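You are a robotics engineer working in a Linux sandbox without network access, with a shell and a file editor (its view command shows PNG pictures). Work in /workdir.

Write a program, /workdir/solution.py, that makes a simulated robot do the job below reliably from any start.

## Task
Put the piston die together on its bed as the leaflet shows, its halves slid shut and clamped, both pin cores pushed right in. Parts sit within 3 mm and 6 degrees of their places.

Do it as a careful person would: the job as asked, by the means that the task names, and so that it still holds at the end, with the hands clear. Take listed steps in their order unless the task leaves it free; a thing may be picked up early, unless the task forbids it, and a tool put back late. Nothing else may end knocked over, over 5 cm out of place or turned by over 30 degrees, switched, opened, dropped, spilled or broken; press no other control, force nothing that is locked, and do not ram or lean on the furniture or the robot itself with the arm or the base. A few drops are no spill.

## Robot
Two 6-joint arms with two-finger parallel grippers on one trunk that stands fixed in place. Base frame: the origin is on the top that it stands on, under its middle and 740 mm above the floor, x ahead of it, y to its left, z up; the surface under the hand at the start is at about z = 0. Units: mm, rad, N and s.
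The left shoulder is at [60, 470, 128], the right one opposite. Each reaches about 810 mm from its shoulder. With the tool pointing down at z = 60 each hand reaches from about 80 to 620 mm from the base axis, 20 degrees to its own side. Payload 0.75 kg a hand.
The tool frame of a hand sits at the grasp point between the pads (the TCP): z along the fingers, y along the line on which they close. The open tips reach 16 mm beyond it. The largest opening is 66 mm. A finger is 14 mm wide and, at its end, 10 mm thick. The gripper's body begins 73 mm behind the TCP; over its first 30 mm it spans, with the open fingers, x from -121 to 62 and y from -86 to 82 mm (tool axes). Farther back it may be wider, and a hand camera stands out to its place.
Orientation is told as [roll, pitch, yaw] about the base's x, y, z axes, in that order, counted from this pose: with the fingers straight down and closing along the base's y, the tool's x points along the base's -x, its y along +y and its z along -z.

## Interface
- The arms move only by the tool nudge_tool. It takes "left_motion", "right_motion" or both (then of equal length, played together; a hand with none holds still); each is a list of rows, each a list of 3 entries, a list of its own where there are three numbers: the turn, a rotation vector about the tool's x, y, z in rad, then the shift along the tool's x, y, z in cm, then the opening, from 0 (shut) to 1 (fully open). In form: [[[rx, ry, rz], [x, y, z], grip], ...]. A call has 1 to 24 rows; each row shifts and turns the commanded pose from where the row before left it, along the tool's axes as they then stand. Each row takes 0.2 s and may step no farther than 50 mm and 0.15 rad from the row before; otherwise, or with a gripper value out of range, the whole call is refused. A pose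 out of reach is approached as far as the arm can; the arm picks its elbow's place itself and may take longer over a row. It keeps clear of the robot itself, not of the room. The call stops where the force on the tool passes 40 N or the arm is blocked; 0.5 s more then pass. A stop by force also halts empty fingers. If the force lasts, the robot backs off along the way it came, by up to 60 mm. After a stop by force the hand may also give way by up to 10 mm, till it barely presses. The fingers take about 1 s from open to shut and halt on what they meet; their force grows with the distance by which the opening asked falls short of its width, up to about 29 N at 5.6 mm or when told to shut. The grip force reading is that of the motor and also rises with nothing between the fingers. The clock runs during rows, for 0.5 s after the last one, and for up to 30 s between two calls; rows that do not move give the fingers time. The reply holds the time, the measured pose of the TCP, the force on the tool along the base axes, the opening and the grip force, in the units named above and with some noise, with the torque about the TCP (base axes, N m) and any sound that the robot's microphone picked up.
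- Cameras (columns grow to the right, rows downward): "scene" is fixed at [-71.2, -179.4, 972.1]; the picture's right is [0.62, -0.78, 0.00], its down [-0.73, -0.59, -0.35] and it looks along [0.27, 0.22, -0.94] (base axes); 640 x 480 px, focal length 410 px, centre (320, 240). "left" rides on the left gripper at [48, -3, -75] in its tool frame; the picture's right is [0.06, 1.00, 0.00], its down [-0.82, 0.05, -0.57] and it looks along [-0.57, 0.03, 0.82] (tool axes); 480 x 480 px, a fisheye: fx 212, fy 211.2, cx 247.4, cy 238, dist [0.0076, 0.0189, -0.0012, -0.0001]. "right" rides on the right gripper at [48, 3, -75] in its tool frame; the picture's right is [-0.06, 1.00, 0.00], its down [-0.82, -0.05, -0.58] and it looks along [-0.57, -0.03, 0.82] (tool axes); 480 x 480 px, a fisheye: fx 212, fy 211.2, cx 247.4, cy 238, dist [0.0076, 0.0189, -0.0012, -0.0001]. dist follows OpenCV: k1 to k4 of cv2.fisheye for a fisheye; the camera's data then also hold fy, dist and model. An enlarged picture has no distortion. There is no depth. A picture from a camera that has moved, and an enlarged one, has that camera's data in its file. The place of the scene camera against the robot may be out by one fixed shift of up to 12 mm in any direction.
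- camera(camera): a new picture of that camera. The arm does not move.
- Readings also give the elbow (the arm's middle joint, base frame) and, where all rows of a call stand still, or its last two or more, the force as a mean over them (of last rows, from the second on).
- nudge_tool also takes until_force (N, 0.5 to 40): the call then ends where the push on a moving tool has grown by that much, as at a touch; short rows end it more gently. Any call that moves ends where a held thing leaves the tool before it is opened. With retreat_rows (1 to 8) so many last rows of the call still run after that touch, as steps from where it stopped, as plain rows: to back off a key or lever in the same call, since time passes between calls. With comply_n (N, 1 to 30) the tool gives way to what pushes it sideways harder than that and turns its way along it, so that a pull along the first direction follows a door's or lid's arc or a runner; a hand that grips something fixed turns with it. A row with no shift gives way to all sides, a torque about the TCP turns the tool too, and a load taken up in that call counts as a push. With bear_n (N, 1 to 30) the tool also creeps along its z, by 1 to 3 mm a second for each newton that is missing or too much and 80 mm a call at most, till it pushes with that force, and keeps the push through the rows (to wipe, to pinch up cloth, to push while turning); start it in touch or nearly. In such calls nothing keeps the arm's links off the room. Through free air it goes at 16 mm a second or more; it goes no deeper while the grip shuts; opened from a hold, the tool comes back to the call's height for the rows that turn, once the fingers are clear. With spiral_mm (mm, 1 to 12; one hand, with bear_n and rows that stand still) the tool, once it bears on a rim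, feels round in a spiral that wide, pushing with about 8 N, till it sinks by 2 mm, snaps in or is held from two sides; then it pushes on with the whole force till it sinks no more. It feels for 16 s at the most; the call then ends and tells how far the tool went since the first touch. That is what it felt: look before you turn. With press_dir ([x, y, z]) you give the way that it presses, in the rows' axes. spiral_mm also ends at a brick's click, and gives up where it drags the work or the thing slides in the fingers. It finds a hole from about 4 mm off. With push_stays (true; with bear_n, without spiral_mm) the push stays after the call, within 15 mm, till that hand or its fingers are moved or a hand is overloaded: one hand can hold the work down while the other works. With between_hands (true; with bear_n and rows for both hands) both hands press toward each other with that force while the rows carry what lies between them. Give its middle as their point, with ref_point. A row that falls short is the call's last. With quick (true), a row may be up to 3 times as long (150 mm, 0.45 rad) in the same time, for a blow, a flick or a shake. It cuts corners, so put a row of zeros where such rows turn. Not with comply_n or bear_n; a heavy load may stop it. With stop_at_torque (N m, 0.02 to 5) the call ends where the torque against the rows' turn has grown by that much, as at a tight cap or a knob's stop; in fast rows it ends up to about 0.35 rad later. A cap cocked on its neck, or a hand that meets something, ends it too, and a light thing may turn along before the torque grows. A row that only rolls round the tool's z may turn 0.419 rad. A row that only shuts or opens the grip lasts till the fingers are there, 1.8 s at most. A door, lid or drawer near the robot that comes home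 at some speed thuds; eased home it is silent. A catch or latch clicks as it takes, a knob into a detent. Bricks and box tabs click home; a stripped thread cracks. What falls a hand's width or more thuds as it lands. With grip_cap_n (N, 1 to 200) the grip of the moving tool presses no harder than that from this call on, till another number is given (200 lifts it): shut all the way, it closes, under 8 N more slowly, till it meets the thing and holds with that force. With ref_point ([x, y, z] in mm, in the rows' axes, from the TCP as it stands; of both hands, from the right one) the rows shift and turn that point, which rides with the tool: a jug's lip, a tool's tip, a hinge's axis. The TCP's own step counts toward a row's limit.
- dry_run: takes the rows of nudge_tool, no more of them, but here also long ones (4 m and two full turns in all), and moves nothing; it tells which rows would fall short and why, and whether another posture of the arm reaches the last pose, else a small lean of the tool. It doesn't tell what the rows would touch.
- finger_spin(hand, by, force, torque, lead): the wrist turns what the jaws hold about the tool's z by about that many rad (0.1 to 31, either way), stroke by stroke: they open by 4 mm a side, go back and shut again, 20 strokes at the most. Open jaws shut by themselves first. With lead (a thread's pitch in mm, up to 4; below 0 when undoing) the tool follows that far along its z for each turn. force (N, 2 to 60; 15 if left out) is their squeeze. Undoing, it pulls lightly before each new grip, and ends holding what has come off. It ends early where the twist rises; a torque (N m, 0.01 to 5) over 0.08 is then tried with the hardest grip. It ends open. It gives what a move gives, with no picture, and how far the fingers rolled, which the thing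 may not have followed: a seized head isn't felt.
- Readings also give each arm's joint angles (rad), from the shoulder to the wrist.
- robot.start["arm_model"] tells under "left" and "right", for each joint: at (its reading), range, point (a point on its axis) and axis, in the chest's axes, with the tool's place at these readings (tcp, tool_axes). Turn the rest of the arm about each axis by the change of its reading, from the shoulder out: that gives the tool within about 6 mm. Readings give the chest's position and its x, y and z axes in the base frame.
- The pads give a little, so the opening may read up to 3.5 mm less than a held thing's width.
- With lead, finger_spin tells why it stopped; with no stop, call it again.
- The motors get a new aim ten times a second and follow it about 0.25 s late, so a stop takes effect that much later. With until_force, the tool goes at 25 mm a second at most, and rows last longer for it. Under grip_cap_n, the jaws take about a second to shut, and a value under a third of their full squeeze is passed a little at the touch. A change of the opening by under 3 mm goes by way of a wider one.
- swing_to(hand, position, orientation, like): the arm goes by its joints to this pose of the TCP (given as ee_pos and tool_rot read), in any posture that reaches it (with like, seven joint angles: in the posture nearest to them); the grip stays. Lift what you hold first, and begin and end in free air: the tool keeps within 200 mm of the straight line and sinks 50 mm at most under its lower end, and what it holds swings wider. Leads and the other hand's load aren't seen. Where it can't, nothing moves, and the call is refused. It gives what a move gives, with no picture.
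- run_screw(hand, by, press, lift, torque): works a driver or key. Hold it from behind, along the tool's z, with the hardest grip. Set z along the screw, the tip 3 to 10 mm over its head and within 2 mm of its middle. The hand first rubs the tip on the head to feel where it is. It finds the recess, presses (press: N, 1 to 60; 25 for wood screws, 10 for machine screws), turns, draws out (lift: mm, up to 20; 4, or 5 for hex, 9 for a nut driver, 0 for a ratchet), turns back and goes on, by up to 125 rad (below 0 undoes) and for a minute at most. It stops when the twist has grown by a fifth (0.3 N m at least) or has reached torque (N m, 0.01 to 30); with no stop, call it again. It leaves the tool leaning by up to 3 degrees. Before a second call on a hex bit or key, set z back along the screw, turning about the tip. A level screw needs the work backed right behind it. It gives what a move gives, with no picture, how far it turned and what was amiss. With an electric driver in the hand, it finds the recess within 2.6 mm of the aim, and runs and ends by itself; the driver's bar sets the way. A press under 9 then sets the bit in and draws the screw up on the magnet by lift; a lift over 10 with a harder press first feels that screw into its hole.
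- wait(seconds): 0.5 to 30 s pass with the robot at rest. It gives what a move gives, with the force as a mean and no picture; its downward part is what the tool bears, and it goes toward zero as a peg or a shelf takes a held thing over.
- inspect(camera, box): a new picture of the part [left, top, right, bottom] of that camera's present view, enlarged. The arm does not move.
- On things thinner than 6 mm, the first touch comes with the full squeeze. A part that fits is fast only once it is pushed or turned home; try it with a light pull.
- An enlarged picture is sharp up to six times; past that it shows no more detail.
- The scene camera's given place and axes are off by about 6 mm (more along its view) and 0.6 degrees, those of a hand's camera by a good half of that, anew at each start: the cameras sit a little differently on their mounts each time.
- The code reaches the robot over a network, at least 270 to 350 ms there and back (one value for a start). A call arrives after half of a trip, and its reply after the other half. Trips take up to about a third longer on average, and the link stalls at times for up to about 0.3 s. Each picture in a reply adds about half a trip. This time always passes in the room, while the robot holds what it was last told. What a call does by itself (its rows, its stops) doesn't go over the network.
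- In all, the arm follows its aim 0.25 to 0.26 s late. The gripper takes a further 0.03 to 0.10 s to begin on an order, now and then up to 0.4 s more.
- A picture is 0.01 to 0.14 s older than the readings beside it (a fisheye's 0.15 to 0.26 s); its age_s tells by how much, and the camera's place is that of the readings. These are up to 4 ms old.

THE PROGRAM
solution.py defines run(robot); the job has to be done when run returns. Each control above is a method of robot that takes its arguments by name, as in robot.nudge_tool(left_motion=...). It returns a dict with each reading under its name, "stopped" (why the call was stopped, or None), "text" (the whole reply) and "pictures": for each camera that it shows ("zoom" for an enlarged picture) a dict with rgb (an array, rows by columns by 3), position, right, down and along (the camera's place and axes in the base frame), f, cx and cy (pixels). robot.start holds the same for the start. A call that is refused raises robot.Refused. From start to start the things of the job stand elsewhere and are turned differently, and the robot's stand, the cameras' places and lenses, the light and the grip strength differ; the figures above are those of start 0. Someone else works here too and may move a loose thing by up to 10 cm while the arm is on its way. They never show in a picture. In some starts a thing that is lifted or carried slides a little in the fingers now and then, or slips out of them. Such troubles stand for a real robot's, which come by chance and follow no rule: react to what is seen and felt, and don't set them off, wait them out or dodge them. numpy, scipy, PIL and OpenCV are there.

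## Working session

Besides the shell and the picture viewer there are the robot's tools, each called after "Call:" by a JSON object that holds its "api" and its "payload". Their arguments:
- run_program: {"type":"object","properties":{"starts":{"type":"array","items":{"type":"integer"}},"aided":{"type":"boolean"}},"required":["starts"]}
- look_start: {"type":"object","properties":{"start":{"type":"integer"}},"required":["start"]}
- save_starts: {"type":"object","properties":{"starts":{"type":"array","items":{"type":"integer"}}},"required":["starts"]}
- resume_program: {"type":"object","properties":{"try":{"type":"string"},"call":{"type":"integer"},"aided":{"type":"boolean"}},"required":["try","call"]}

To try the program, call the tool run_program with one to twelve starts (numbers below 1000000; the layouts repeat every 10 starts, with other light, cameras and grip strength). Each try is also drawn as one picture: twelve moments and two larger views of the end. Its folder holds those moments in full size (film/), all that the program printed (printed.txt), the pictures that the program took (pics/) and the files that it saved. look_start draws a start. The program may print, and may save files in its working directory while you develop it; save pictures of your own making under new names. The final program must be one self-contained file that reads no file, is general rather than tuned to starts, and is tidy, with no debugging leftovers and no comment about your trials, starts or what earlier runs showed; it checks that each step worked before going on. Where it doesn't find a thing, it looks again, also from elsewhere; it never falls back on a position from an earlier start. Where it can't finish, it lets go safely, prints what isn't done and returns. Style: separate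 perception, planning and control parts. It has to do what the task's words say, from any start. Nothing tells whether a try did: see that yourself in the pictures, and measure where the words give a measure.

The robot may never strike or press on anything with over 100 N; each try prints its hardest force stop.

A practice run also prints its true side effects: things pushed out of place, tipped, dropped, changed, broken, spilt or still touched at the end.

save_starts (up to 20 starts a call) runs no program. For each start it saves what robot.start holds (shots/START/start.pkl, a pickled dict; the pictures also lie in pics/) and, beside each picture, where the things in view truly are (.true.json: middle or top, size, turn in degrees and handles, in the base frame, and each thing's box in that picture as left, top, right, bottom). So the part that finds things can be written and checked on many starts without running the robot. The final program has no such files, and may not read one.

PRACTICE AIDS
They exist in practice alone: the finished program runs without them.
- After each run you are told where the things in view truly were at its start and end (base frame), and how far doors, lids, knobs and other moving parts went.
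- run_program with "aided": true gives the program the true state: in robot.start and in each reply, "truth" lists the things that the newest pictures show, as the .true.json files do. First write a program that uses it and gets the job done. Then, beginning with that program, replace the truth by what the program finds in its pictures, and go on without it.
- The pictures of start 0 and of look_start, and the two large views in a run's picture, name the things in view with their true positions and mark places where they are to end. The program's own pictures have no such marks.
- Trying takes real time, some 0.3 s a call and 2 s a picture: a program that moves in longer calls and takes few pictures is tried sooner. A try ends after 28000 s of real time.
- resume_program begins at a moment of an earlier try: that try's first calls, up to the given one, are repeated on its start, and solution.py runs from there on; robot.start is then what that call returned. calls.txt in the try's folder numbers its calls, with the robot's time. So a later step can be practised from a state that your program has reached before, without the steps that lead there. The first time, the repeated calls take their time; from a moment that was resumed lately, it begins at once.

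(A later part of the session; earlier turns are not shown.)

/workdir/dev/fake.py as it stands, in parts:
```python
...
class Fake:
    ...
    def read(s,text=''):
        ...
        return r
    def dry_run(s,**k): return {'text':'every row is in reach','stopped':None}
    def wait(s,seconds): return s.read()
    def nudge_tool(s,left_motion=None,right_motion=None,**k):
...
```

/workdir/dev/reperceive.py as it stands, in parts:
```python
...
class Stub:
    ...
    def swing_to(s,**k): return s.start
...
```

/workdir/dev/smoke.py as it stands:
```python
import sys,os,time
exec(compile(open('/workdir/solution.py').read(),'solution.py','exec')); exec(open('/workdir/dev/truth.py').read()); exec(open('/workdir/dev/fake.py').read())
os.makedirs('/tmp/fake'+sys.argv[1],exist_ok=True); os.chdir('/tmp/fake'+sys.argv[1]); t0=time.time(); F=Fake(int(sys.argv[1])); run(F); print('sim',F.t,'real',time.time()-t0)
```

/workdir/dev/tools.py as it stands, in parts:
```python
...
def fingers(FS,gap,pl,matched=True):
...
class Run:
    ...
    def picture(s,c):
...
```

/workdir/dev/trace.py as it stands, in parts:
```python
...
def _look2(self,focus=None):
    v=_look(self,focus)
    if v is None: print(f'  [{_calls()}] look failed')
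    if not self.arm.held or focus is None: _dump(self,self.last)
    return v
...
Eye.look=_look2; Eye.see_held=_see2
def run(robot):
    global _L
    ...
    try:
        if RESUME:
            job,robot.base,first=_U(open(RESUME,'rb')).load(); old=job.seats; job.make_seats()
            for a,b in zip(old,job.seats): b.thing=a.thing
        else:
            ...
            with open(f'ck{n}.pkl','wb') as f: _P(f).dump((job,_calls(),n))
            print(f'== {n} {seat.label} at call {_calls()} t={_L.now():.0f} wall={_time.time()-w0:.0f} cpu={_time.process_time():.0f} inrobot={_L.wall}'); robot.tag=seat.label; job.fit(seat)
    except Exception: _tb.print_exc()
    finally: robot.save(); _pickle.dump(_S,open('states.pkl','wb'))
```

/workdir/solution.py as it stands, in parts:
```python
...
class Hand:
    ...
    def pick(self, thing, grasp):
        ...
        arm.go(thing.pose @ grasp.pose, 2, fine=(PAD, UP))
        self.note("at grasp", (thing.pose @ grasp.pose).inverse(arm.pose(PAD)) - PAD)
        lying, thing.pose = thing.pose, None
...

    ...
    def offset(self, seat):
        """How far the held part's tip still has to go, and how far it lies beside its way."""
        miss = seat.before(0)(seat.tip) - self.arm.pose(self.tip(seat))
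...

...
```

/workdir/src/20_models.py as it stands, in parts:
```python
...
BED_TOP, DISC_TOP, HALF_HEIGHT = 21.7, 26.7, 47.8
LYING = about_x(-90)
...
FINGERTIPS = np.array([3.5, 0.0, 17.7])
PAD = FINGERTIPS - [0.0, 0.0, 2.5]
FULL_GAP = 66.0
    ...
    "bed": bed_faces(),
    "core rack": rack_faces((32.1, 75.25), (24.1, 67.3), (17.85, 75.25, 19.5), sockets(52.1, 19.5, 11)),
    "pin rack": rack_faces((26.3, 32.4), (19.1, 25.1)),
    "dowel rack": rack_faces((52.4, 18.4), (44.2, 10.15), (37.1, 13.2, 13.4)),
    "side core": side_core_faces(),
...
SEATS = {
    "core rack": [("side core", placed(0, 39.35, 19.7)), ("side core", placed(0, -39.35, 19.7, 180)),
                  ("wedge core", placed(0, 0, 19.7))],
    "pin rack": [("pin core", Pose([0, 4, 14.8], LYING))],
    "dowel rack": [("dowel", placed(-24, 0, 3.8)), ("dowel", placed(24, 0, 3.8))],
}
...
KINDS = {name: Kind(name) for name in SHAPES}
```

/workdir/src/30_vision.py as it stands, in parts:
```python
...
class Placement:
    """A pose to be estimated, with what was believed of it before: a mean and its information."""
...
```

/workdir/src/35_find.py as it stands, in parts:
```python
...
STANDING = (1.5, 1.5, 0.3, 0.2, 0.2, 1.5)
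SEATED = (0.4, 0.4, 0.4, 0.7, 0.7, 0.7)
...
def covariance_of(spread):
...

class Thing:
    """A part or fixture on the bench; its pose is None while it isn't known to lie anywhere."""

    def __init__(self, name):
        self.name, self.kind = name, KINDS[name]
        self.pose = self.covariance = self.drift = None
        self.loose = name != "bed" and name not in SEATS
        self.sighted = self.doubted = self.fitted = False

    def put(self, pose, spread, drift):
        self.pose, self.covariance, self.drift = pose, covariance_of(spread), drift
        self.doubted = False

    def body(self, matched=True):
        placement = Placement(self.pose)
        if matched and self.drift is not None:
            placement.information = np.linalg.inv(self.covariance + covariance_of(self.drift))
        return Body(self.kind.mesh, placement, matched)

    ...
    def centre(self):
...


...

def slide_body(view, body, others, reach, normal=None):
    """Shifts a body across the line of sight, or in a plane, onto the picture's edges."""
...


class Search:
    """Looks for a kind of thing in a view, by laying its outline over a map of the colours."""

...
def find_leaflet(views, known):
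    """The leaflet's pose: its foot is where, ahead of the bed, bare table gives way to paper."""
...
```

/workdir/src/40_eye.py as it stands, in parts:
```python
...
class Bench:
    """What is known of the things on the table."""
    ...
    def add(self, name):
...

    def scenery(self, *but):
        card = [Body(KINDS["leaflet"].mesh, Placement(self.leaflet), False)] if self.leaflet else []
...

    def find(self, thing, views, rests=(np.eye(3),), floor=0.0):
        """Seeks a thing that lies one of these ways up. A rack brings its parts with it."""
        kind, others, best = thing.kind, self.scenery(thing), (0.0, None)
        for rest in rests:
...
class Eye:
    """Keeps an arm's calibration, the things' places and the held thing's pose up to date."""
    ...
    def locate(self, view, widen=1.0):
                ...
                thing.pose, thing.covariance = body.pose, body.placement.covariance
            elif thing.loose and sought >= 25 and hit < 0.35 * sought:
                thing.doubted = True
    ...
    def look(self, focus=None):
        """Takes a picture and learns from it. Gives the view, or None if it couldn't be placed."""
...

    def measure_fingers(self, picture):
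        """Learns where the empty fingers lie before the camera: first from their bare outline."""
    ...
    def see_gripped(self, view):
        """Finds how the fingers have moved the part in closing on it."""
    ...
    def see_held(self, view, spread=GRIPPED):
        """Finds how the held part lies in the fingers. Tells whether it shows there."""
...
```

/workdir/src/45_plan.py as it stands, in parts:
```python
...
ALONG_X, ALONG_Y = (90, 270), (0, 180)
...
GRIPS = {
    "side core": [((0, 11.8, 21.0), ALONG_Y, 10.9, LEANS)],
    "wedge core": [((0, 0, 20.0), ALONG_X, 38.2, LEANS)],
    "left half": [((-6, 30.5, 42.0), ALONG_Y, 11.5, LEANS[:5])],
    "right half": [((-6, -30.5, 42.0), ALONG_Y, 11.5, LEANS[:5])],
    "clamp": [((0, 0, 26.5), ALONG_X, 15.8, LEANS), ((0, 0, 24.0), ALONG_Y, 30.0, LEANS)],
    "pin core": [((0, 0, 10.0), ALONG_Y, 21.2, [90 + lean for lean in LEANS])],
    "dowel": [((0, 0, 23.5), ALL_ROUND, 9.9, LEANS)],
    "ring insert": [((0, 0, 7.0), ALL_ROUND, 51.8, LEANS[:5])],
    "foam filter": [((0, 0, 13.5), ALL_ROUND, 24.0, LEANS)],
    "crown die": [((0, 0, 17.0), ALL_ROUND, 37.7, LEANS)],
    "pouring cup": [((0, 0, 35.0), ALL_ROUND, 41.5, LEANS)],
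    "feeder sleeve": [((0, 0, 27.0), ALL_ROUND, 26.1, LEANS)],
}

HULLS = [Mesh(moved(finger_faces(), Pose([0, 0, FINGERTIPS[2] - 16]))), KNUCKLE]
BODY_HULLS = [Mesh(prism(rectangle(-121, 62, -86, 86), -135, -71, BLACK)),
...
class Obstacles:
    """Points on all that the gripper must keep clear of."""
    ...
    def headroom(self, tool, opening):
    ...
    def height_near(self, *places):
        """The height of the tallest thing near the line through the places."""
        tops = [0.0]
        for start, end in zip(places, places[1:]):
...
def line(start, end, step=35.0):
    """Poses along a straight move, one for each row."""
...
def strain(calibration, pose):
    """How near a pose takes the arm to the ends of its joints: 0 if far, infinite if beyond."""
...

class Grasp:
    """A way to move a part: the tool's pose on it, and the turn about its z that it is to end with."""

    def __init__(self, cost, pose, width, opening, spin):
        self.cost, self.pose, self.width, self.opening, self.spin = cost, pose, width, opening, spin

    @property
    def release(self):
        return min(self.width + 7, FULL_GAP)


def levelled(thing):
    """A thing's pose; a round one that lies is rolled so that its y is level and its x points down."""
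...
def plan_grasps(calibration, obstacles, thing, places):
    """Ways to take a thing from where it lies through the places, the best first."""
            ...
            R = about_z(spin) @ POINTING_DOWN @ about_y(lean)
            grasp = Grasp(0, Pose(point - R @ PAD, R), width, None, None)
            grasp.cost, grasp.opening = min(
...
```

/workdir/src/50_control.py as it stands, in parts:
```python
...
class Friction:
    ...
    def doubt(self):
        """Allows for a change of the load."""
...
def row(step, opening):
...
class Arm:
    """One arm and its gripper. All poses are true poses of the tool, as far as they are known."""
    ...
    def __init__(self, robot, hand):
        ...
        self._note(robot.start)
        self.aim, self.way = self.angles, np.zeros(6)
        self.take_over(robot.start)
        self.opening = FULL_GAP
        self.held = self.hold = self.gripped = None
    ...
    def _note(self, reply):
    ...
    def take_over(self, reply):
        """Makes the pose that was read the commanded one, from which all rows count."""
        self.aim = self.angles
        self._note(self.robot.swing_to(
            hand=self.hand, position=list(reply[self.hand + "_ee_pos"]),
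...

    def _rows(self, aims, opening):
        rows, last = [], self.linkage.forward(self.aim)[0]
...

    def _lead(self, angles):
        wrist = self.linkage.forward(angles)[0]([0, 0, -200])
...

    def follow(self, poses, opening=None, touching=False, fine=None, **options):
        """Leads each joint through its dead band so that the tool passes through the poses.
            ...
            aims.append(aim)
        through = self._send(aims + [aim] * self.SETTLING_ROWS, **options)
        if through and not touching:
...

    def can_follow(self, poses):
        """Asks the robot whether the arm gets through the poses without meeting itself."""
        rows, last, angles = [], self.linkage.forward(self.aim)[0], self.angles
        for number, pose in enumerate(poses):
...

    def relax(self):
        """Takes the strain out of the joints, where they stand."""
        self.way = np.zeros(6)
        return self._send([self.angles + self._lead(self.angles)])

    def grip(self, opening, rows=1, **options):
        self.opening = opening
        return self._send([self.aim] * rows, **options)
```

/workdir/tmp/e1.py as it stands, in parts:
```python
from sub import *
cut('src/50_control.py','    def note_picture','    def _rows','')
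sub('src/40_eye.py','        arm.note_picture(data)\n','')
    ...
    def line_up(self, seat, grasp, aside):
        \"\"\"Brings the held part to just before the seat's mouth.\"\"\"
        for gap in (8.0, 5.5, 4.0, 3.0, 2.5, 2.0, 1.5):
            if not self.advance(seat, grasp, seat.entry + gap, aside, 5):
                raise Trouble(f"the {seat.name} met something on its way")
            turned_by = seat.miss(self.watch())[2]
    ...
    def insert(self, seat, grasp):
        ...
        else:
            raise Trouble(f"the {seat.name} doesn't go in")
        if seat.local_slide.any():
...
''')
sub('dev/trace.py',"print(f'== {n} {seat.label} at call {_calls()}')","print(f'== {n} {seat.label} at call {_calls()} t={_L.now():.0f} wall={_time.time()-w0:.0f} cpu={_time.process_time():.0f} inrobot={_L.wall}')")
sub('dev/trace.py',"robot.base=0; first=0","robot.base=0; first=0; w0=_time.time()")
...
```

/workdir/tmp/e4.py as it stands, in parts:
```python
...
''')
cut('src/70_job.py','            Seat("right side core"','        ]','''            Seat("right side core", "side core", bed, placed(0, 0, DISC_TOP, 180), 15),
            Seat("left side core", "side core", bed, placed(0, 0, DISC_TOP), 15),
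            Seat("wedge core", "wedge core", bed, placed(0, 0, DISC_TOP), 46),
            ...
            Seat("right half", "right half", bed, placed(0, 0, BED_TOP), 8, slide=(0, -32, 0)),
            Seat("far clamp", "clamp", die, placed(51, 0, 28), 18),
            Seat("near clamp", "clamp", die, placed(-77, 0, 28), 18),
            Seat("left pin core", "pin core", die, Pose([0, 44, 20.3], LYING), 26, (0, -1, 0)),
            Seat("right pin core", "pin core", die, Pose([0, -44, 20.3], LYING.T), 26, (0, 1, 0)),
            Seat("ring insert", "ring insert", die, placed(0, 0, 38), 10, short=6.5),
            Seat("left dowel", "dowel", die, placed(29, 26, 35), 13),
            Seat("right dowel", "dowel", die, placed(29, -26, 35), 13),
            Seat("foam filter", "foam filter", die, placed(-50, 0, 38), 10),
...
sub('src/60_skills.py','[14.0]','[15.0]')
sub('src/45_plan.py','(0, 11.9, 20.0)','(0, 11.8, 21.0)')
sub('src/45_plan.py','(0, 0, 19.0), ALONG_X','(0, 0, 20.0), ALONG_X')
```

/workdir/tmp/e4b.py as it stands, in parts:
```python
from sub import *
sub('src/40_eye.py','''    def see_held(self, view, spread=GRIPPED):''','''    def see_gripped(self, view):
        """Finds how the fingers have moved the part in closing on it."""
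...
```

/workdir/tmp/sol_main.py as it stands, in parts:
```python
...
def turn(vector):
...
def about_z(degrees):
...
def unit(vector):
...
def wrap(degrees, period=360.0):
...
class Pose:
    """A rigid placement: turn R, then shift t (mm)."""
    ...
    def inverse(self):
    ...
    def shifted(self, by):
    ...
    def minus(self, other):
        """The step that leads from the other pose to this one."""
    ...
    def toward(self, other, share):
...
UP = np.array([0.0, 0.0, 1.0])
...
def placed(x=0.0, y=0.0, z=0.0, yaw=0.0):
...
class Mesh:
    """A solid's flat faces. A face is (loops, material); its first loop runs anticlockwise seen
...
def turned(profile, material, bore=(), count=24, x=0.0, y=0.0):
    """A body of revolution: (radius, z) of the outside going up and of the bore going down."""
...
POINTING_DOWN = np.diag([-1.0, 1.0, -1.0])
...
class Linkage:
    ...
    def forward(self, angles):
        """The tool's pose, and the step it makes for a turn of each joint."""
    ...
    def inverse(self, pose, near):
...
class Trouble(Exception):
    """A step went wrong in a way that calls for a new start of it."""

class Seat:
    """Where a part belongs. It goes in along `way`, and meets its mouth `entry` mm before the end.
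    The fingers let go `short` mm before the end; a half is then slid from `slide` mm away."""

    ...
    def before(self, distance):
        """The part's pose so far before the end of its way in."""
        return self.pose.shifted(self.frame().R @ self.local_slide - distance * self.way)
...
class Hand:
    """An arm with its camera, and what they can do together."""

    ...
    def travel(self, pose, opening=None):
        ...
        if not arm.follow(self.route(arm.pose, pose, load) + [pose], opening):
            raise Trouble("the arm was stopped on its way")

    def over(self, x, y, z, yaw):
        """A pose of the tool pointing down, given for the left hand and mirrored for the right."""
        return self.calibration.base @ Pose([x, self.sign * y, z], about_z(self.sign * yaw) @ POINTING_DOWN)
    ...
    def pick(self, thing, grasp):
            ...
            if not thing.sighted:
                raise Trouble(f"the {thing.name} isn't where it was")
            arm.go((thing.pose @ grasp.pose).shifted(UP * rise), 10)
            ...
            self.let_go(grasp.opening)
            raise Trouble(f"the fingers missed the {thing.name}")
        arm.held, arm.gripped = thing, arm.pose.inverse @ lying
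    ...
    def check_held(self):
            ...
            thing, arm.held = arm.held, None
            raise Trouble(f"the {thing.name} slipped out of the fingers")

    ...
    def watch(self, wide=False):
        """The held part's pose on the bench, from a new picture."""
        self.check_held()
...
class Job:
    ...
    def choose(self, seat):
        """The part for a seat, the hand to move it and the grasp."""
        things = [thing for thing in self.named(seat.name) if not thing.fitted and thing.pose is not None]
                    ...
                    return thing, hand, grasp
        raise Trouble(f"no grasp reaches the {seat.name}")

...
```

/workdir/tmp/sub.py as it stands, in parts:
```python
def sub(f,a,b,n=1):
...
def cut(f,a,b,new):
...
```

```bash
cd /workdir && cat > tmp/e5.py <<'P'
from sub import *
# ---- control
sub('src/50_control.py','''        self.aim, self.way = self.angles, np.zeros(6)
        self.take_over(robot.start)
''','''        self.aim = self.commanded = self.angles
        self.way, self.queued = np.zeros(6), []
        self.take_over(robot.start)
''')
sub('src/50_control.py','''        self.aim = self.angles
        self._note(self.robot.swing_to(''','''        self._note(self.robot.swing_to(''')
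cut('src/50_control.py','    def _rows','    def _lead','''    def _rows(self, steps):
        rows, last = [], self.linkage.forward(self.commanded)[0]
        for aim, opening in steps:
            pose = self.linkage.forward(aim)[0]
            change = pose.minus(last)
            count = int(max(np.linalg.norm(change[:3]) / 49, np.linalg.norm(change[3:]) / 0.147)) + 1
            for left in range(count, 0, -1):
                following = last.toward(pose, 1 / left)
                step, last = last.inverse @ following, following
                rows.append(row(step, opening))
        return rows

    def _send(self, aims, **options):
        """Plays what is queued and then the joint aims; tells whether the arm got through."""
        steps, self.queued = self.queued + [(aim, self.opening) for aim in aims], []
        rows = self._rows(steps)
        for first in range(0, len(rows), 24):
            reply = self.robot.nudge_tool(**{self.hand + "_motion": rows[first:first + 24]}, **options)
            self._note(reply)
            if self.stopped or "out of reach" in reply["text"] or "would meet" in reply["text"]:
                self.aim = self.commanded = self.angles
                self.friction.doubt()
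                return False
        self.aim = self.commanded = steps[-1][0]
        return True

''')
sub('src/50_control.py','self.linkage.forward(self.aim)[0], self.angles','self.linkage.forward(self.commanded)[0], self.angles')
cut('src/50_control.py','    def relax','','''    def relax(self):
        """Begins the next move by taking the strain out of the joints, where they stand."""
        self.way = np.zeros(6)
        self.aim = self.angles + self._lead(self.angles)
        self.queued.append((self.aim, self.opening))
        self.friction.doubt()

    def open(self, opening):
        """Begins the next move by opening the fingers."""
        self.opening = opening
        self.queued += [(self.aim, opening)] * 2

    def shut(self, force):
        self.opening = 0.0
        self._send([self.aim] * 2, grip_cap_n=force)
''')
sub('src/50_control.py',"def follow(self, poses, opening=None, touching=False, fine=None, **options):","def follow(self, poses, opening=None, touching=False, fine=None):")
sub('src/50_control.py',"self.SETTLING_ROWS, **options)","self.SETTLING_ROWS)")
cut('src/50_control.py','    def go(','    def can_follow','')
# ---- find
cut('src/35_find.py','def slide_body','class Search','')
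cut('src/35_find.py','class Thing','    def body','''class Thing:
    """A part or fixture on the bench; its pose is None while it isn't known to lie anywhere."""

    def __init__(self, name):
        self.name, self.kind = name, KINDS[name]
        self.pose = self.covariance = self.drift = self.lost_at = None
        self.loose = name != "bed" and name not in SEATS
        self.sighted = self.doubted = self.fitted = self.fallen = False
        self.way_out = UP

    def put(self, pose, spread, drift):
        self.pose, self.covariance, self.drift = pose, covariance_of(spread), drift
        self.doubted = False

    def lose(self, at):
        self.pose, self.lost_at, self.way_out = None, at, UP

''')
sub('src/40_eye.py','elif thing.loose and sought','elif thing.loose and not thing.fitted and sought')
sub('src/40_eye.py','''    def scenery(self''','''    def missing(self):
        return [thing for thing in self.things if thing.pose is None or thing.doubted]

    def scenery(self''')
cut('src/40_eye.py','    def find(self','        kind, others','''    def find(self, thing, views, rests=(np.eye(3),), floor=0.0):
        """Seeks a thing that lies one of these ways up. A rack brings its parts with it."""
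''')
sub('src/40_eye.py','''    def measure_fingers''','''    def measure(self, thing, poses):
        """Looks closely at a thing just let go of, and fits it from the first of the poses, or from
        another that suits the picture much better. Gives the pose, or None if it isn't there."""
        view, mesh = self.look(poses[0](thing.kind.mesh.centre)) or self.last, thing.kind.mesh
        best = (0.3, None)
        for pose in poses:
            placement = Placement(pose, (0.5, 0.5, 1.0, 1.0, 1.0, 1.0))
            edges, colour = judge([view], mesh, placement, self.bench.scenery(), (6, 3))
            if edges - 0.12 * (pose is not poses[0]) > best[0] and colour > 0.2:
                best = (edges, placement.pose)
            if best[0] > 0.68:
                break
        return best[1]

    def measure_fingers''')
# ---- plan
sub('src/45_plan.py','(0, 0, 20.0), ALONG_X','(0, 0, 15.0), ALONG_X')
sub('src/45_plan.py','(0, 0, 23.5)','(0, 0, 20.5)')
sub('src/45_plan.py','(0, 0, 17.0)','(0, 0, 16.0)')
sub('src/45_plan.py','(0, 0, 27.0)','(0, 0, 23.0)')
sub('src/45_plan.py','HULLS = [Mesh(moved','''# The squeeze for parts that may not bear the full one (N).
GENTLY = {"foam filter": 10}

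HULLS = [Mesh(moved''')
sub('src/45_plan.py','tops = [0.0]','tops = [HALF_HEIGHT]')
sub('src/45_plan.py','''class Grasp:
    """A way to move a part: the tool's pose on it, and the turn about its z that it is to end with."""

    def __init__(self, cost, pose, width, opening, spin):
        self.cost, self.pose, self.width, self.opening, self.spin = cost, pose, width, opening, spin

    @property
    def release(self):
        return min(self.width + 7, FULL_GAP)
''','''class Grasp:
    """A way to move a part: the tool's pose on it, the openings in which the fingers come and go,
    and the turn about its z that the part is to end with."""

    def __init__(self, pose, width):
        self.pose, self.width, self.release = pose, width, min(width + 7, FULL_GAP)
        self.cost = self.opening = self.spin = None
''')
sub('src/45_plan.py','Grasp(0, Pose(point - R @ PAD, R), width, None, None)','Grasp(Pose(point - R @ PAD, R), width)')
sub('src/45_plan.py','''class Grasp:''','''def vantages(calibration, obstacles, point, side):
    """Poses of the tool from which its camera looks down on a point of the table."""
    for share in (0.0, 0.4):
        x, y = point[:2] + share * ([220, 150 * side] - point[:2])
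        poses = [Pose([x, y, 170], about_z(side * yaw) @ POINTING_DOWN) for yaw in (-20, -80, 40, -140)]
        yield from [pose for pose in poses
                    if strain(calibration, pose) < 3 and obstacles.headroom(pose, FULL_GAP) > 4][:2]


class Grasp:''')
P
(cd tmp && python e5.py)
cat > src/60_skills.py <<'P'
# =============================================================================================
# Control: picking parts up and fitting them
# =============================================================================================

class Trouble(Exception):
    """A step went wrong in a way that calls for a new start of it."""


class Seat:
    """Where a part belongs. It goes in along `way`, and meets its mouth `entry` mm before the end.
    The fingers let go `short` mm before the end; a half is then slid from `slide` mm away."""

    def __init__(self, label, name, frame, pose, entry, way=(0, 0, -1), short=0.0, slide=(0, 0, 0)):
        self.label, self.name, self.frame, self.local = label, name, frame, pose
        self.entry, self.short = entry, short
        self.local_way, self.local_slide = np.array(way, float), np.array(slide, float)
        self.mouths = [entry] + [15.0] * (entry > 30)
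        mesh = KINDS[name].mesh
        self.tip = np.r_[mesh.centre[:2] * (KINDS[name].repeats == 1), mesh.low[2]]

    def spun(self, degrees):
        """The same seat, for the part turned about its z."""
        seat = copy.copy(self)
        seat.local = self.local @ placed(yaw=degrees)
        return seat

    @property
    def pose(self):
        return self.frame() @ self.local

    @property
    def way(self):
        return self.frame().R @ self.local_way

    @property
    def slide(self):
        return self.frame().R @ self.local_slide

    @property
    def way_out(self):
        return unit(self.slide) if self.slide.any() else -self.way

    def before(self, distance):
        """The part's pose so far before the end of its way in."""
        return self.pose.shifted(self.slide - distance * self.way)

    def miss(self, pose):
        """How far a part at this pose is from home, and by how many degrees it is turned."""
        kind, relative = KINDS[self.name], self.pose.inverse @ pose
        spun = wrap(relative.yaw, 360 / kind.repeats) if kind.repeats else 0.0
        return np.linalg.norm(relative.t), math.hypot(relative.tilt, spun)


class Hand:
    """An arm with its camera, and what they can do together."""

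    def __init__(self, robot, bench, side):
        self.bench, self.arm = bench, Arm(robot, side)
        self.eye, self.calibration = Eye(robot, bench, self.arm), self.arm.calibration
        self.sign, self.parked = 1 if side == "left" else -1, False
        self.grasp, self.origin, self.leaving = None, None, []

    def obstacles(self, *but):
        return Obstacles(self.bench, self.calibration.base, *but)

    def route(self, start, end, load=None):
        hanging = FINGERTIPS[2] if load is None else max(FINGERTIPS[2], -(load @ start.R[2]).min())
        return route(self.calibration, self.obstacles(), start, end, hanging, FULL_GAP)

    def follow(self, poses, **options):
        """Moves through the poses; tells whether nothing stopped the arm."""
        arm, self.parked = self.arm, False
        through = arm.follow(poses, **options)
        if arm.held and ("left the tool" in (arm.stopped or "") or arm.gap < self.grasp.width / 2):
            thing, arm.held = arm.held, None
            thing.lose(arm.pose(arm.hold(thing.kind.mesh.centre)))
            thing.fallen = True
            raise Trouble(f"the {thing.name} slipped out of the fingers")
        return through

    def go(self, pose, step, **options):
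        return self.follow(line(self.arm.pose, pose, step), **options)

    def travel(self, pose, opening=None):
        arm, leaving, self.leaving = self.arm, self.leaving, []
        load = arm.hold(arm.held.kind.mesh.points) if arm.held else None
        start = leaving[-1] if leaving else arm.pose
        if not self.follow(leaving + self.route(start, pose, load) + [pose], opening=opening):
            raise Trouble("the arm was stopped on its way")

    def over(self, x, y, z, yaw):
        """A pose of the tool pointing down, given for the left hand and mirrored for the right."""
        return self.calibration.base @ Pose([x, self.sign * y, z], about_z(self.sign * yaw) @ POINTING_DOWN)

    def park(self):
        if not self.parked:
            self.travel(self.over(260, 400, 220, 0), FULL_GAP)
        self.parked = True

    def note(self, *words):
        pass

    # Picking up

    def approach(self, thing, grasp):
        """Brings the open fingers round a thing, looking at it again on the way."""
        def above(rise):
            return (thing.pose @ grasp.pose).shifted(UP * rise)

        def expect_it():
            if thing.doubted or not thing.sighted:
                thing.doubted = True
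                raise Trouble(f"the {thing.name} isn't where it was")

        tips = above(0)(FINGERTIPS)[2]
        top = thing.pose(thing.kind.mesh.points)[:, 2].max() - tips
        self.travel(above(max(top + 32, 62 - tips)), grasp.opening)
        thing.sighted = False
        self.eye.look()
        expect_it()
        through = self.go(above(top + 5), 8, fine=(PAD, UP))
        self.eye.look(above(0)(PAD))
        expect_it()
        for step in (4, 2, 2):
            through = through and self.go(above(0), step, fine=(PAD, UP))
            miss = np.linalg.norm(above(0)(PAD) - self.arm.pose(PAD))
            self.note("at grasp", above(0).inverse(self.arm.pose(PAD)) - PAD)
            if miss < 1.6:
                break
        if not through or miss > 3:
            thing.doubted = True
            raise Trouble(f"something keeps the fingers from the {thing.name}")

    def pick(self, thing, grasp):
        arm, self.grasp = self.arm, grasp
        self.approach(thing, grasp)
        arm.shut(GENTLY.get(thing.name, 200))
        if not grasp.width - 4.5 < arm.gap < grasp.width + 2.5:
            thing.doubted = True
            self.let_go()
            raise Trouble(f"the fingers missed the {thing.name}")
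        lying, thing.pose = thing.pose, None
        self.origin = Seat("its old place", thing.name, Pose, lying, 15 if lying.t[2] > 2 else 3)
        arm.held, arm.gripped = thing, arm.pose.inverse @ lying
        arm.gripped = arm.hold = arm.gripped.shifted([0, -arm.gripped(grasp.pose(PAD))[1], 0])
        self.eye.see_gripped(self.look_at_hand())
        arm.relax()
        self.leaving = [arm.pose.shifted(thing.way_out * out) for out in (2, 5, 10, 16, 24, 34)]

    def let_go(self):
        arm, self.leaving = self.arm, []
        arm.relax()
        arm.open(self.grasp.release)
        thing, arm.held = arm.held, None
        self.follow([arm.pose.shifted(UP * rise) for rise in (3, 8, 15, 23, 32)])
        return thing

    # Putting in

    def look_at_hand(self):
        arm = self.arm
        foot = arm.hold([0, 0, arm.held.kind.mesh.low[2]])
        return self.eye.look(arm.pose((foot + FINGERTIPS) / 2)) or self.eye.last

    def watch(self):
        """The held part's pose on the bench, from a new picture."""
        self.eye.see_held(self.look_at_hand())
        return self.arm.pose @ self.arm.hold

    def offset(self, seat):
        """How far the held part's tip still has to go, and how far it lies beside its way."""
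        miss = seat.before(0)(seat.tip) - self.arm.pose(self.arm.hold(seat.tip))
        return miss @ seat.way, seat.way * (miss @ seat.way) - miss

    def advance(self, seat, distance, aside=(0, 0, 0), step=3.0, touching=False):
        hold = self.arm.hold
        return self.go(seat.before(distance).shifted(aside) @ hold.inverse, step, touching=touching,
                       fine=(hold(seat.tip), seat.way))

    def line_up(self, seat, aside):
        """Brings the held part to just before the seat's mouth."""
        for gap in (6.5, 4.5, 3.0, 2.0, 1.5, 1.0):
            if not self.advance(seat, seat.entry + gap, aside, 5):
                raise Trouble(f"the {seat.name} met something on its way")
            turned_by = seat.miss(self.watch())[1]
            left, beside = self.offset(seat)
            self.note("line", left - seat.entry, beside - aside, turned_by)
            if left < seat.entry + 9 and np.linalg.norm(beside - aside) < 0.75 and turned_by < 1.8:
                break

    def feed(self, seat, aside):
        """Feeds the part in, by strides short enough to press only lightly on what stops it.
        Tells whether it has got to the end."""
        left, stalls, end = self.offset(seat)[0], 0, seat.short - 4
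        while stalls < 2:
            mouth = max((mouth for mouth in seat.mouths if mouth < left + 2), default=None)
            aim = max(end if mouth is None else min(mouth, left) - 4, left - 10) - stalls
            through = self.advance(seat, aim, aside, touching=True)
            before, (left, beside) = left, self.offset(seat)
            self.note("feed", left, beside, self.arm.force)
            if aim <= end + 1 and left < seat.short + 1.2:
                break
            stalls = 2 if not through else stalls + 1 if before - left < 1.2 else 0
        if left > seat.short + 1.2:
            self.watch()
            self.note("fed", *self.offset(seat))
        return self.offset(seat)[0] < seat.short + 2.5

    def slide_home(self, seat):
        self.arm.relax()
        for beyond in (3, 6, 10):
            self.go(seat.pose.shifted(-beyond * seat.way_out) @ self.arm.hold.inverse, 4, touching=True)
            gap = (self.watch().t - seat.pose.t) @ seat.way_out
            self.note("slid", gap, self.arm.force)
            if gap < 0.9:
                return
        raise Trouble(f"the {seat.name} doesn't slide shut")

    def insert(self, seat):
        """Carries the held part to a seat, puts it in and lets go of it."""
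        hover = seat.before(seat.entry + 18).shifted(UP * 14 * (1 + seat.way[2]))
        self.travel(hover @ self.arm.hold.inverse)
        self.eye.look()
        self.watch()
        across = unit(np.cross(seat.way, seat.frame().R[:, 0]))
        for angle in (None, None, None, 90, 270, 0, 180):
            aside = np.zeros(3) if angle is None else 1.2 * turn(seat.way * math.radians(angle)) @ across
            self.line_up(seat, aside)
            if self.feed(seat, aside):
                if seat.slide.any():
                    self.slide_home(seat)
                return self.let_go()
            self.advance(seat, seat.entry + 12, step=4, touching=True)
            self.watch()
        raise Trouble(f"the {seat.name} doesn't go in")

    def put_back(self):
        """Gets rid of what the hand holds, where it was taken from."""
        thing = self.arm.held
        try:
            self.insert(self.origin)
            thing.put(self.origin.pose, SEATED, STANDING)
        except Trouble:
            if self.arm.held:
                thing.lose(self.arm.pose.t)
                thing.fallen = True
                self.let_go()
P
cat > src/70_job.py <<'P'
# =============================================================================================
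# The job
# =============================================================================================

# Where a hand goes to look over its side of the table: x, y, z, turn, and the fingers' opening.
OUTLOOKS = [(215, 150, 215, -20, 66), (320, 270, 200, -20, 35), (110, 190, 190, -80, 15)]
# Points of the table's left side to look down on when something is missing.
NOOKS = [(60, 80), (40, 280), (200, 330), (350, 300), (340, 90), (200, 180)]
RACKS = {"left": ["core rack", "pin rack"], "right": ["dowel rack", "pin rack"]}
LOOSE = ["left half", "right half", "crown die", "clamp", "clamp", "pouring cup", "foam filter",
         "feeder sleeve", "ring insert"]
ATTEMPTS = 6


class Job:
    def __init__(self, robot):
        self.bench = Bench()
        self.hands = [Hand(robot, self.bench, side) for side in ("right", "left")]
        self.make_seats()

    def make_seats(self):
        bed, die = self.bed_frame, self.die_frame
        self.seats = [
            Seat("right side core", "side core", bed, placed(0, 0, DISC_TOP, 180), 15),
            Seat("left side core", "side core", bed, placed(0, 0, DISC_TOP), 15),
            Seat("wedge core", "wedge core", bed, placed(0, 0, DISC_TOP), 46),
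            Seat("left half", "left half", bed, placed(0, 0, BED_TOP), 8, slide=(0, 32, 0)),
            Seat("right half", "right half", bed, placed(0, 0, BED_TOP), 8, slide=(0, -32, 0)),
            Seat("far clamp", "clamp", die, placed(51, 0, 28), 18),
            Seat("near clamp", "clamp", die, placed(-77, 0, 28), 18),
            Seat("left pin core", "pin core", die, Pose([0, 44, 20.3], LYING), 26, (0, -1, 0)),
            Seat("right pin core", "pin core", die, Pose([0, -44, 20.3], LYING.T), 26, (0, 1, 0)),
            Seat("ring insert", "ring insert", die, placed(0, 0, 38), 10, short=6),
            Seat("left dowel", "dowel", die, placed(29, 26, 35), 13),
            Seat("right dowel", "dowel", die, placed(29, -26, 35), 13),
            Seat("foam filter", "foam filter", die, placed(-50, 0, 38), 10),
            Seat("crown die", "crown die", die, placed(0, 0, 48), 18),
            Seat("pouring cup", "pouring cup", die, placed(-50, 0, 48), 7),
            Seat("feeder sleeve", "feeder sleeve", self.crown_frame, placed(0, 0, 10), 14),
        ]

    def named(self, name):
        return [thing for thing in self.bench.things if thing.name == name]

    def bed_frame(self):
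        return self.bench.bed.pose

    def die_frame(self):
        left, right = self.named("left half")[0].pose, self.named("right half")[0].pose
        middle = left.toward(right, 0.5)
        return placed(*middle.t[:2], BED_TOP, middle.yaw)

    def crown_frame(self):
        return self.named("crown die")[0].pose

    def use(self, hand):
        for other in self.hands:
            if other is not hand:
                other.park()
        return hand

    def nearest_hands(self, y):
        return sorted(self.hands, key=lambda hand: -hand.sign * y)

    def survey(self):
        bench, views = self.bench, []
        for hand in self.hands:
            self.use(hand)
            racks, own = [bench.add(name) for name in RACKS[hand.arm.hand]], []
            for *place, opening in OUTLOOKS:
                hand.travel(hand.over(*place), opening)
                view = hand.eye.look()
                hand.eye.measure_fingers(hand.eye.last.picture)
                own += [view] if view else []
                for rack in racks:
                    if rack.pose is None:
                        bench.find(rack, own)
            views += own
        bench.leaflet = find_leaflet(views, bench.scenery())
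        for name in LOOSE:
            bench.find(bench.add(name), views)

    def views_on(self, point, count):
        """Goes to places that overlook a point, and yields the view from each."""
        hand = self.use(self.nearest_hands(point[1] - self.bench.bed.pose.t[1] / 2)[0])
        reachable = (pose for pose in vantages(hand.calibration, hand.obstacles(), point, hand.sign)
                     if hand.arm.can_follow(hand.route(hand.arm.pose, pose)))
        for pose in itertools.islice(reachable, count):
            hand.travel(pose, FULL_GAP)
            yield hand.eye.look() or hand.eye.last

    def seek(self, thing):
        """Looks for a thing round its last place, and then all over the table."""
        if thing.pose is not None:
            thing.lose(thing.centre)
        points = [np.array([x, side * y, 0.0]) for side in (1, -1) for x, y in NOOKS]
        views = []
        if thing.lost_at is not None:
            points.sort(key=lambda point: np.linalg.norm(point - thing.lost_at))
            views = self.views_on(thing.lost_at, 2)
        for view in itertools.chain(views, *(self.views_on(point, 1) for point in points)):
            if self.bench.find(thing, [view]):
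                return
        raise Trouble(f"the {thing.name} isn't to be seen")

    def choose(self, seat):
        """The part for a seat, the hand to move it and the grasp."""
        things = [thing for thing in self.named(seat.name) if not thing.fitted]
        thing = min(things, key=lambda thing: np.linalg.norm(thing.centre - seat.before(100).t))
        thing.pose = levelled(thing)
        places = [seat.before(seat.short), seat.pose.shifted(-seat.short * seat.way), seat.before(seat.entry + 12)]
        for hand in self.nearest_hands(thing.centre[1] - seat.pose.t[1] / 2):
            grasps = plan_grasps(hand.calibration, hand.obstacles(thing), thing, places)
            if grasps:
                self.use(hand)
            for grasp in grasps[:8]:
                start, end = thing.pose @ grasp.pose, places[0] @ placed(yaw=grasp.spin) @ grasp.pose
                if hand.arm.can_follow(hand.route(hand.arm.pose, start) + hand.route(start, end)):
                    return thing, hand, grasp
        raise Trouble(f"no grasp reaches the {seat.name}")

    def fit(self, seat):
        """Puts a part in its seat, and checks that it sits there once the fingers have let go."""
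        while self.bench.missing():
            self.seek(self.bench.missing()[0])
        thing, hand, grasp = self.choose(seat)
        seat = seat.spun(grasp.spin)
        hand.note("grasp", hand.arm.hand, grasp.cost, (thing.pose @ grasp.pose).R[:, 0], (seat.pose @ grasp.pose).R[:, 0])
        hand.pick(thing, grasp)
        hand.insert(seat)
        pose = hand.eye.measure(thing, [seat.pose.shifted(seat.way_out * out) for out in (0, 4, 8, 13)])
        if pose is None:
            thing.lose(seat.pose.t)
            thing.fallen = True
            raise Trouble(f"the {thing.name} isn't in its place")
        thing.put(pose, SEATED, SEATED)
        thing.way_out = -seat.way
        distance, turned_by = seat.miss(pose)
        hand.note("done", (seat.pose.inverse @ pose).t, turned_by)
        if distance > 2.5 or turned_by > 5:
            raise Trouble(f"the {thing.name} isn't right home")
        thing.fitted = True

    def complete(self, seat):
        for _ in range(ATTEMPTS):
            try:
                self.fit(seat)
                return True
            except Trouble as trouble:
                print(f"{seat.label}: {trouble}")
                self.empty_hands()
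        return False

    def empty_hands(self):
        for hand in self.hands:
            if hand.arm.held:
                hand.put_back()


def run(robot):
    job = Job(robot)
    job.survey()
    for seat in job.seats:
        if not job.complete(seat):
            break
    for hand in job.hands:
        hand.park()
P
cat > tmp/e6.py <<'P'
from sub import *
sub('dev/trace.py',"""robot.tag=seat.label; job.fit(seat)
""","""robot.tag=seat.label
            if not job.complete(seat): break
        else:
            for hand in job.hands: hand.park()
""")
sub('dev/trace.py',"old=job.seats; job.make_seats()\n            for a,b in zip(old,job.seats): b.thing=a.thing","job.make_seats()")
sub('dev/trace.py','''def run(robot):''','''_judge=judge
def judge(*a,**k):
    r=_judge(*a,**k)
    if len(a)>4: print('    judge',np.array(r))
    return r
def run(robot):''')
sub('dev/trace.py',"if not self.arm.held or focus is None: _dump","_dump")
sub('dev/fake.py',"    def dry_run","    def swing_to(s,**k): return s.read()\n    def dry_run")
P
(cd tmp && python e6.py); printf 'STOP=99\nOVERLAYS=False\n' > dev/opts.py; ./build.sh dev/log.py dev/trace.py; export OMP_NUM_THREADS=1; timeout 570 python dev/smoke.py 3 2>&1 | grep -v "feed\|line\|held" | cut -c1-150 | tail -90
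```

```text
survey: [] [213.33  46.21   0.  ] -0.401692373831294
== 0 right side core at call 16 t=35 wall=64 cpu=69 inrobot={'swing_to': 0.0, 'nudge_tool': 0.5, 'camera': 6.3}
  [17] grasp left 2.93 [ 1.   -0.01 -0.  ] [ 1.   -0.01 -0.  ]
  [23] at grasp [ 0.08 -0.11 -0.  ]
    judge [0.95 0.97]
  [36] done [-0.37 -0.15 -2.8 ] 0.38
right side core: the side core isn't right home
  [37] grasp left 2.95 [ 1.   -0.01  0.  ] [ 1.   -0.01 -0.  ]
  [42] at grasp [-0.1  -0.18  0.63]
    judge [0.94 0.98]
  [54] done [-0.34 -0.15 -3.04] 0.42
right side core: the side core isn't right home
  [55] grasp left 2.96 [ 1.   -0.01  0.  ] [ 1.   -0.01 -0.  ]
  [60] at grasp [-0.13 -0.07  0.29]
    judge [0.94 0.98]
  [72] done [-0.3  -0.15 -3.08] 0.32
right side core: the side core isn't right home
  [73] grasp left 2.95 [ 1.   -0.01  0.  ] [ 1.   -0.01 -0.  ]
  [78] at grasp [ 0.03 -0.08  0.16]
    judge [0.94 0.98]
  [90] done [-0.42 -0.18 -3.04] 0.36
right side core: the side core isn't right home
  [91] grasp left 2.95 [ 1.   -0.01  0.  ] [ 1.   -0.01 -0.  ]
  [96] at grasp [-0.07 -0.02  0.09]
    judge [0.93 0.98]
  [108] done [-0.31 -0.16 -2.95] 0.45
right side core: the side core isn't right home
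  [109] grasp left 2.96 [ 1.   -0.01  0.01] [ 1.   -0.01 -0.  ]
  [114] at grasp [ 0.1  -0.07  0.06]
    judge [0.95 0.98]
  [126] done [-0.38 -0.14 -2.92] 0.48
right side core: the side core isn't right home
sim 210.09999999999786 real 181.72746443748474
```

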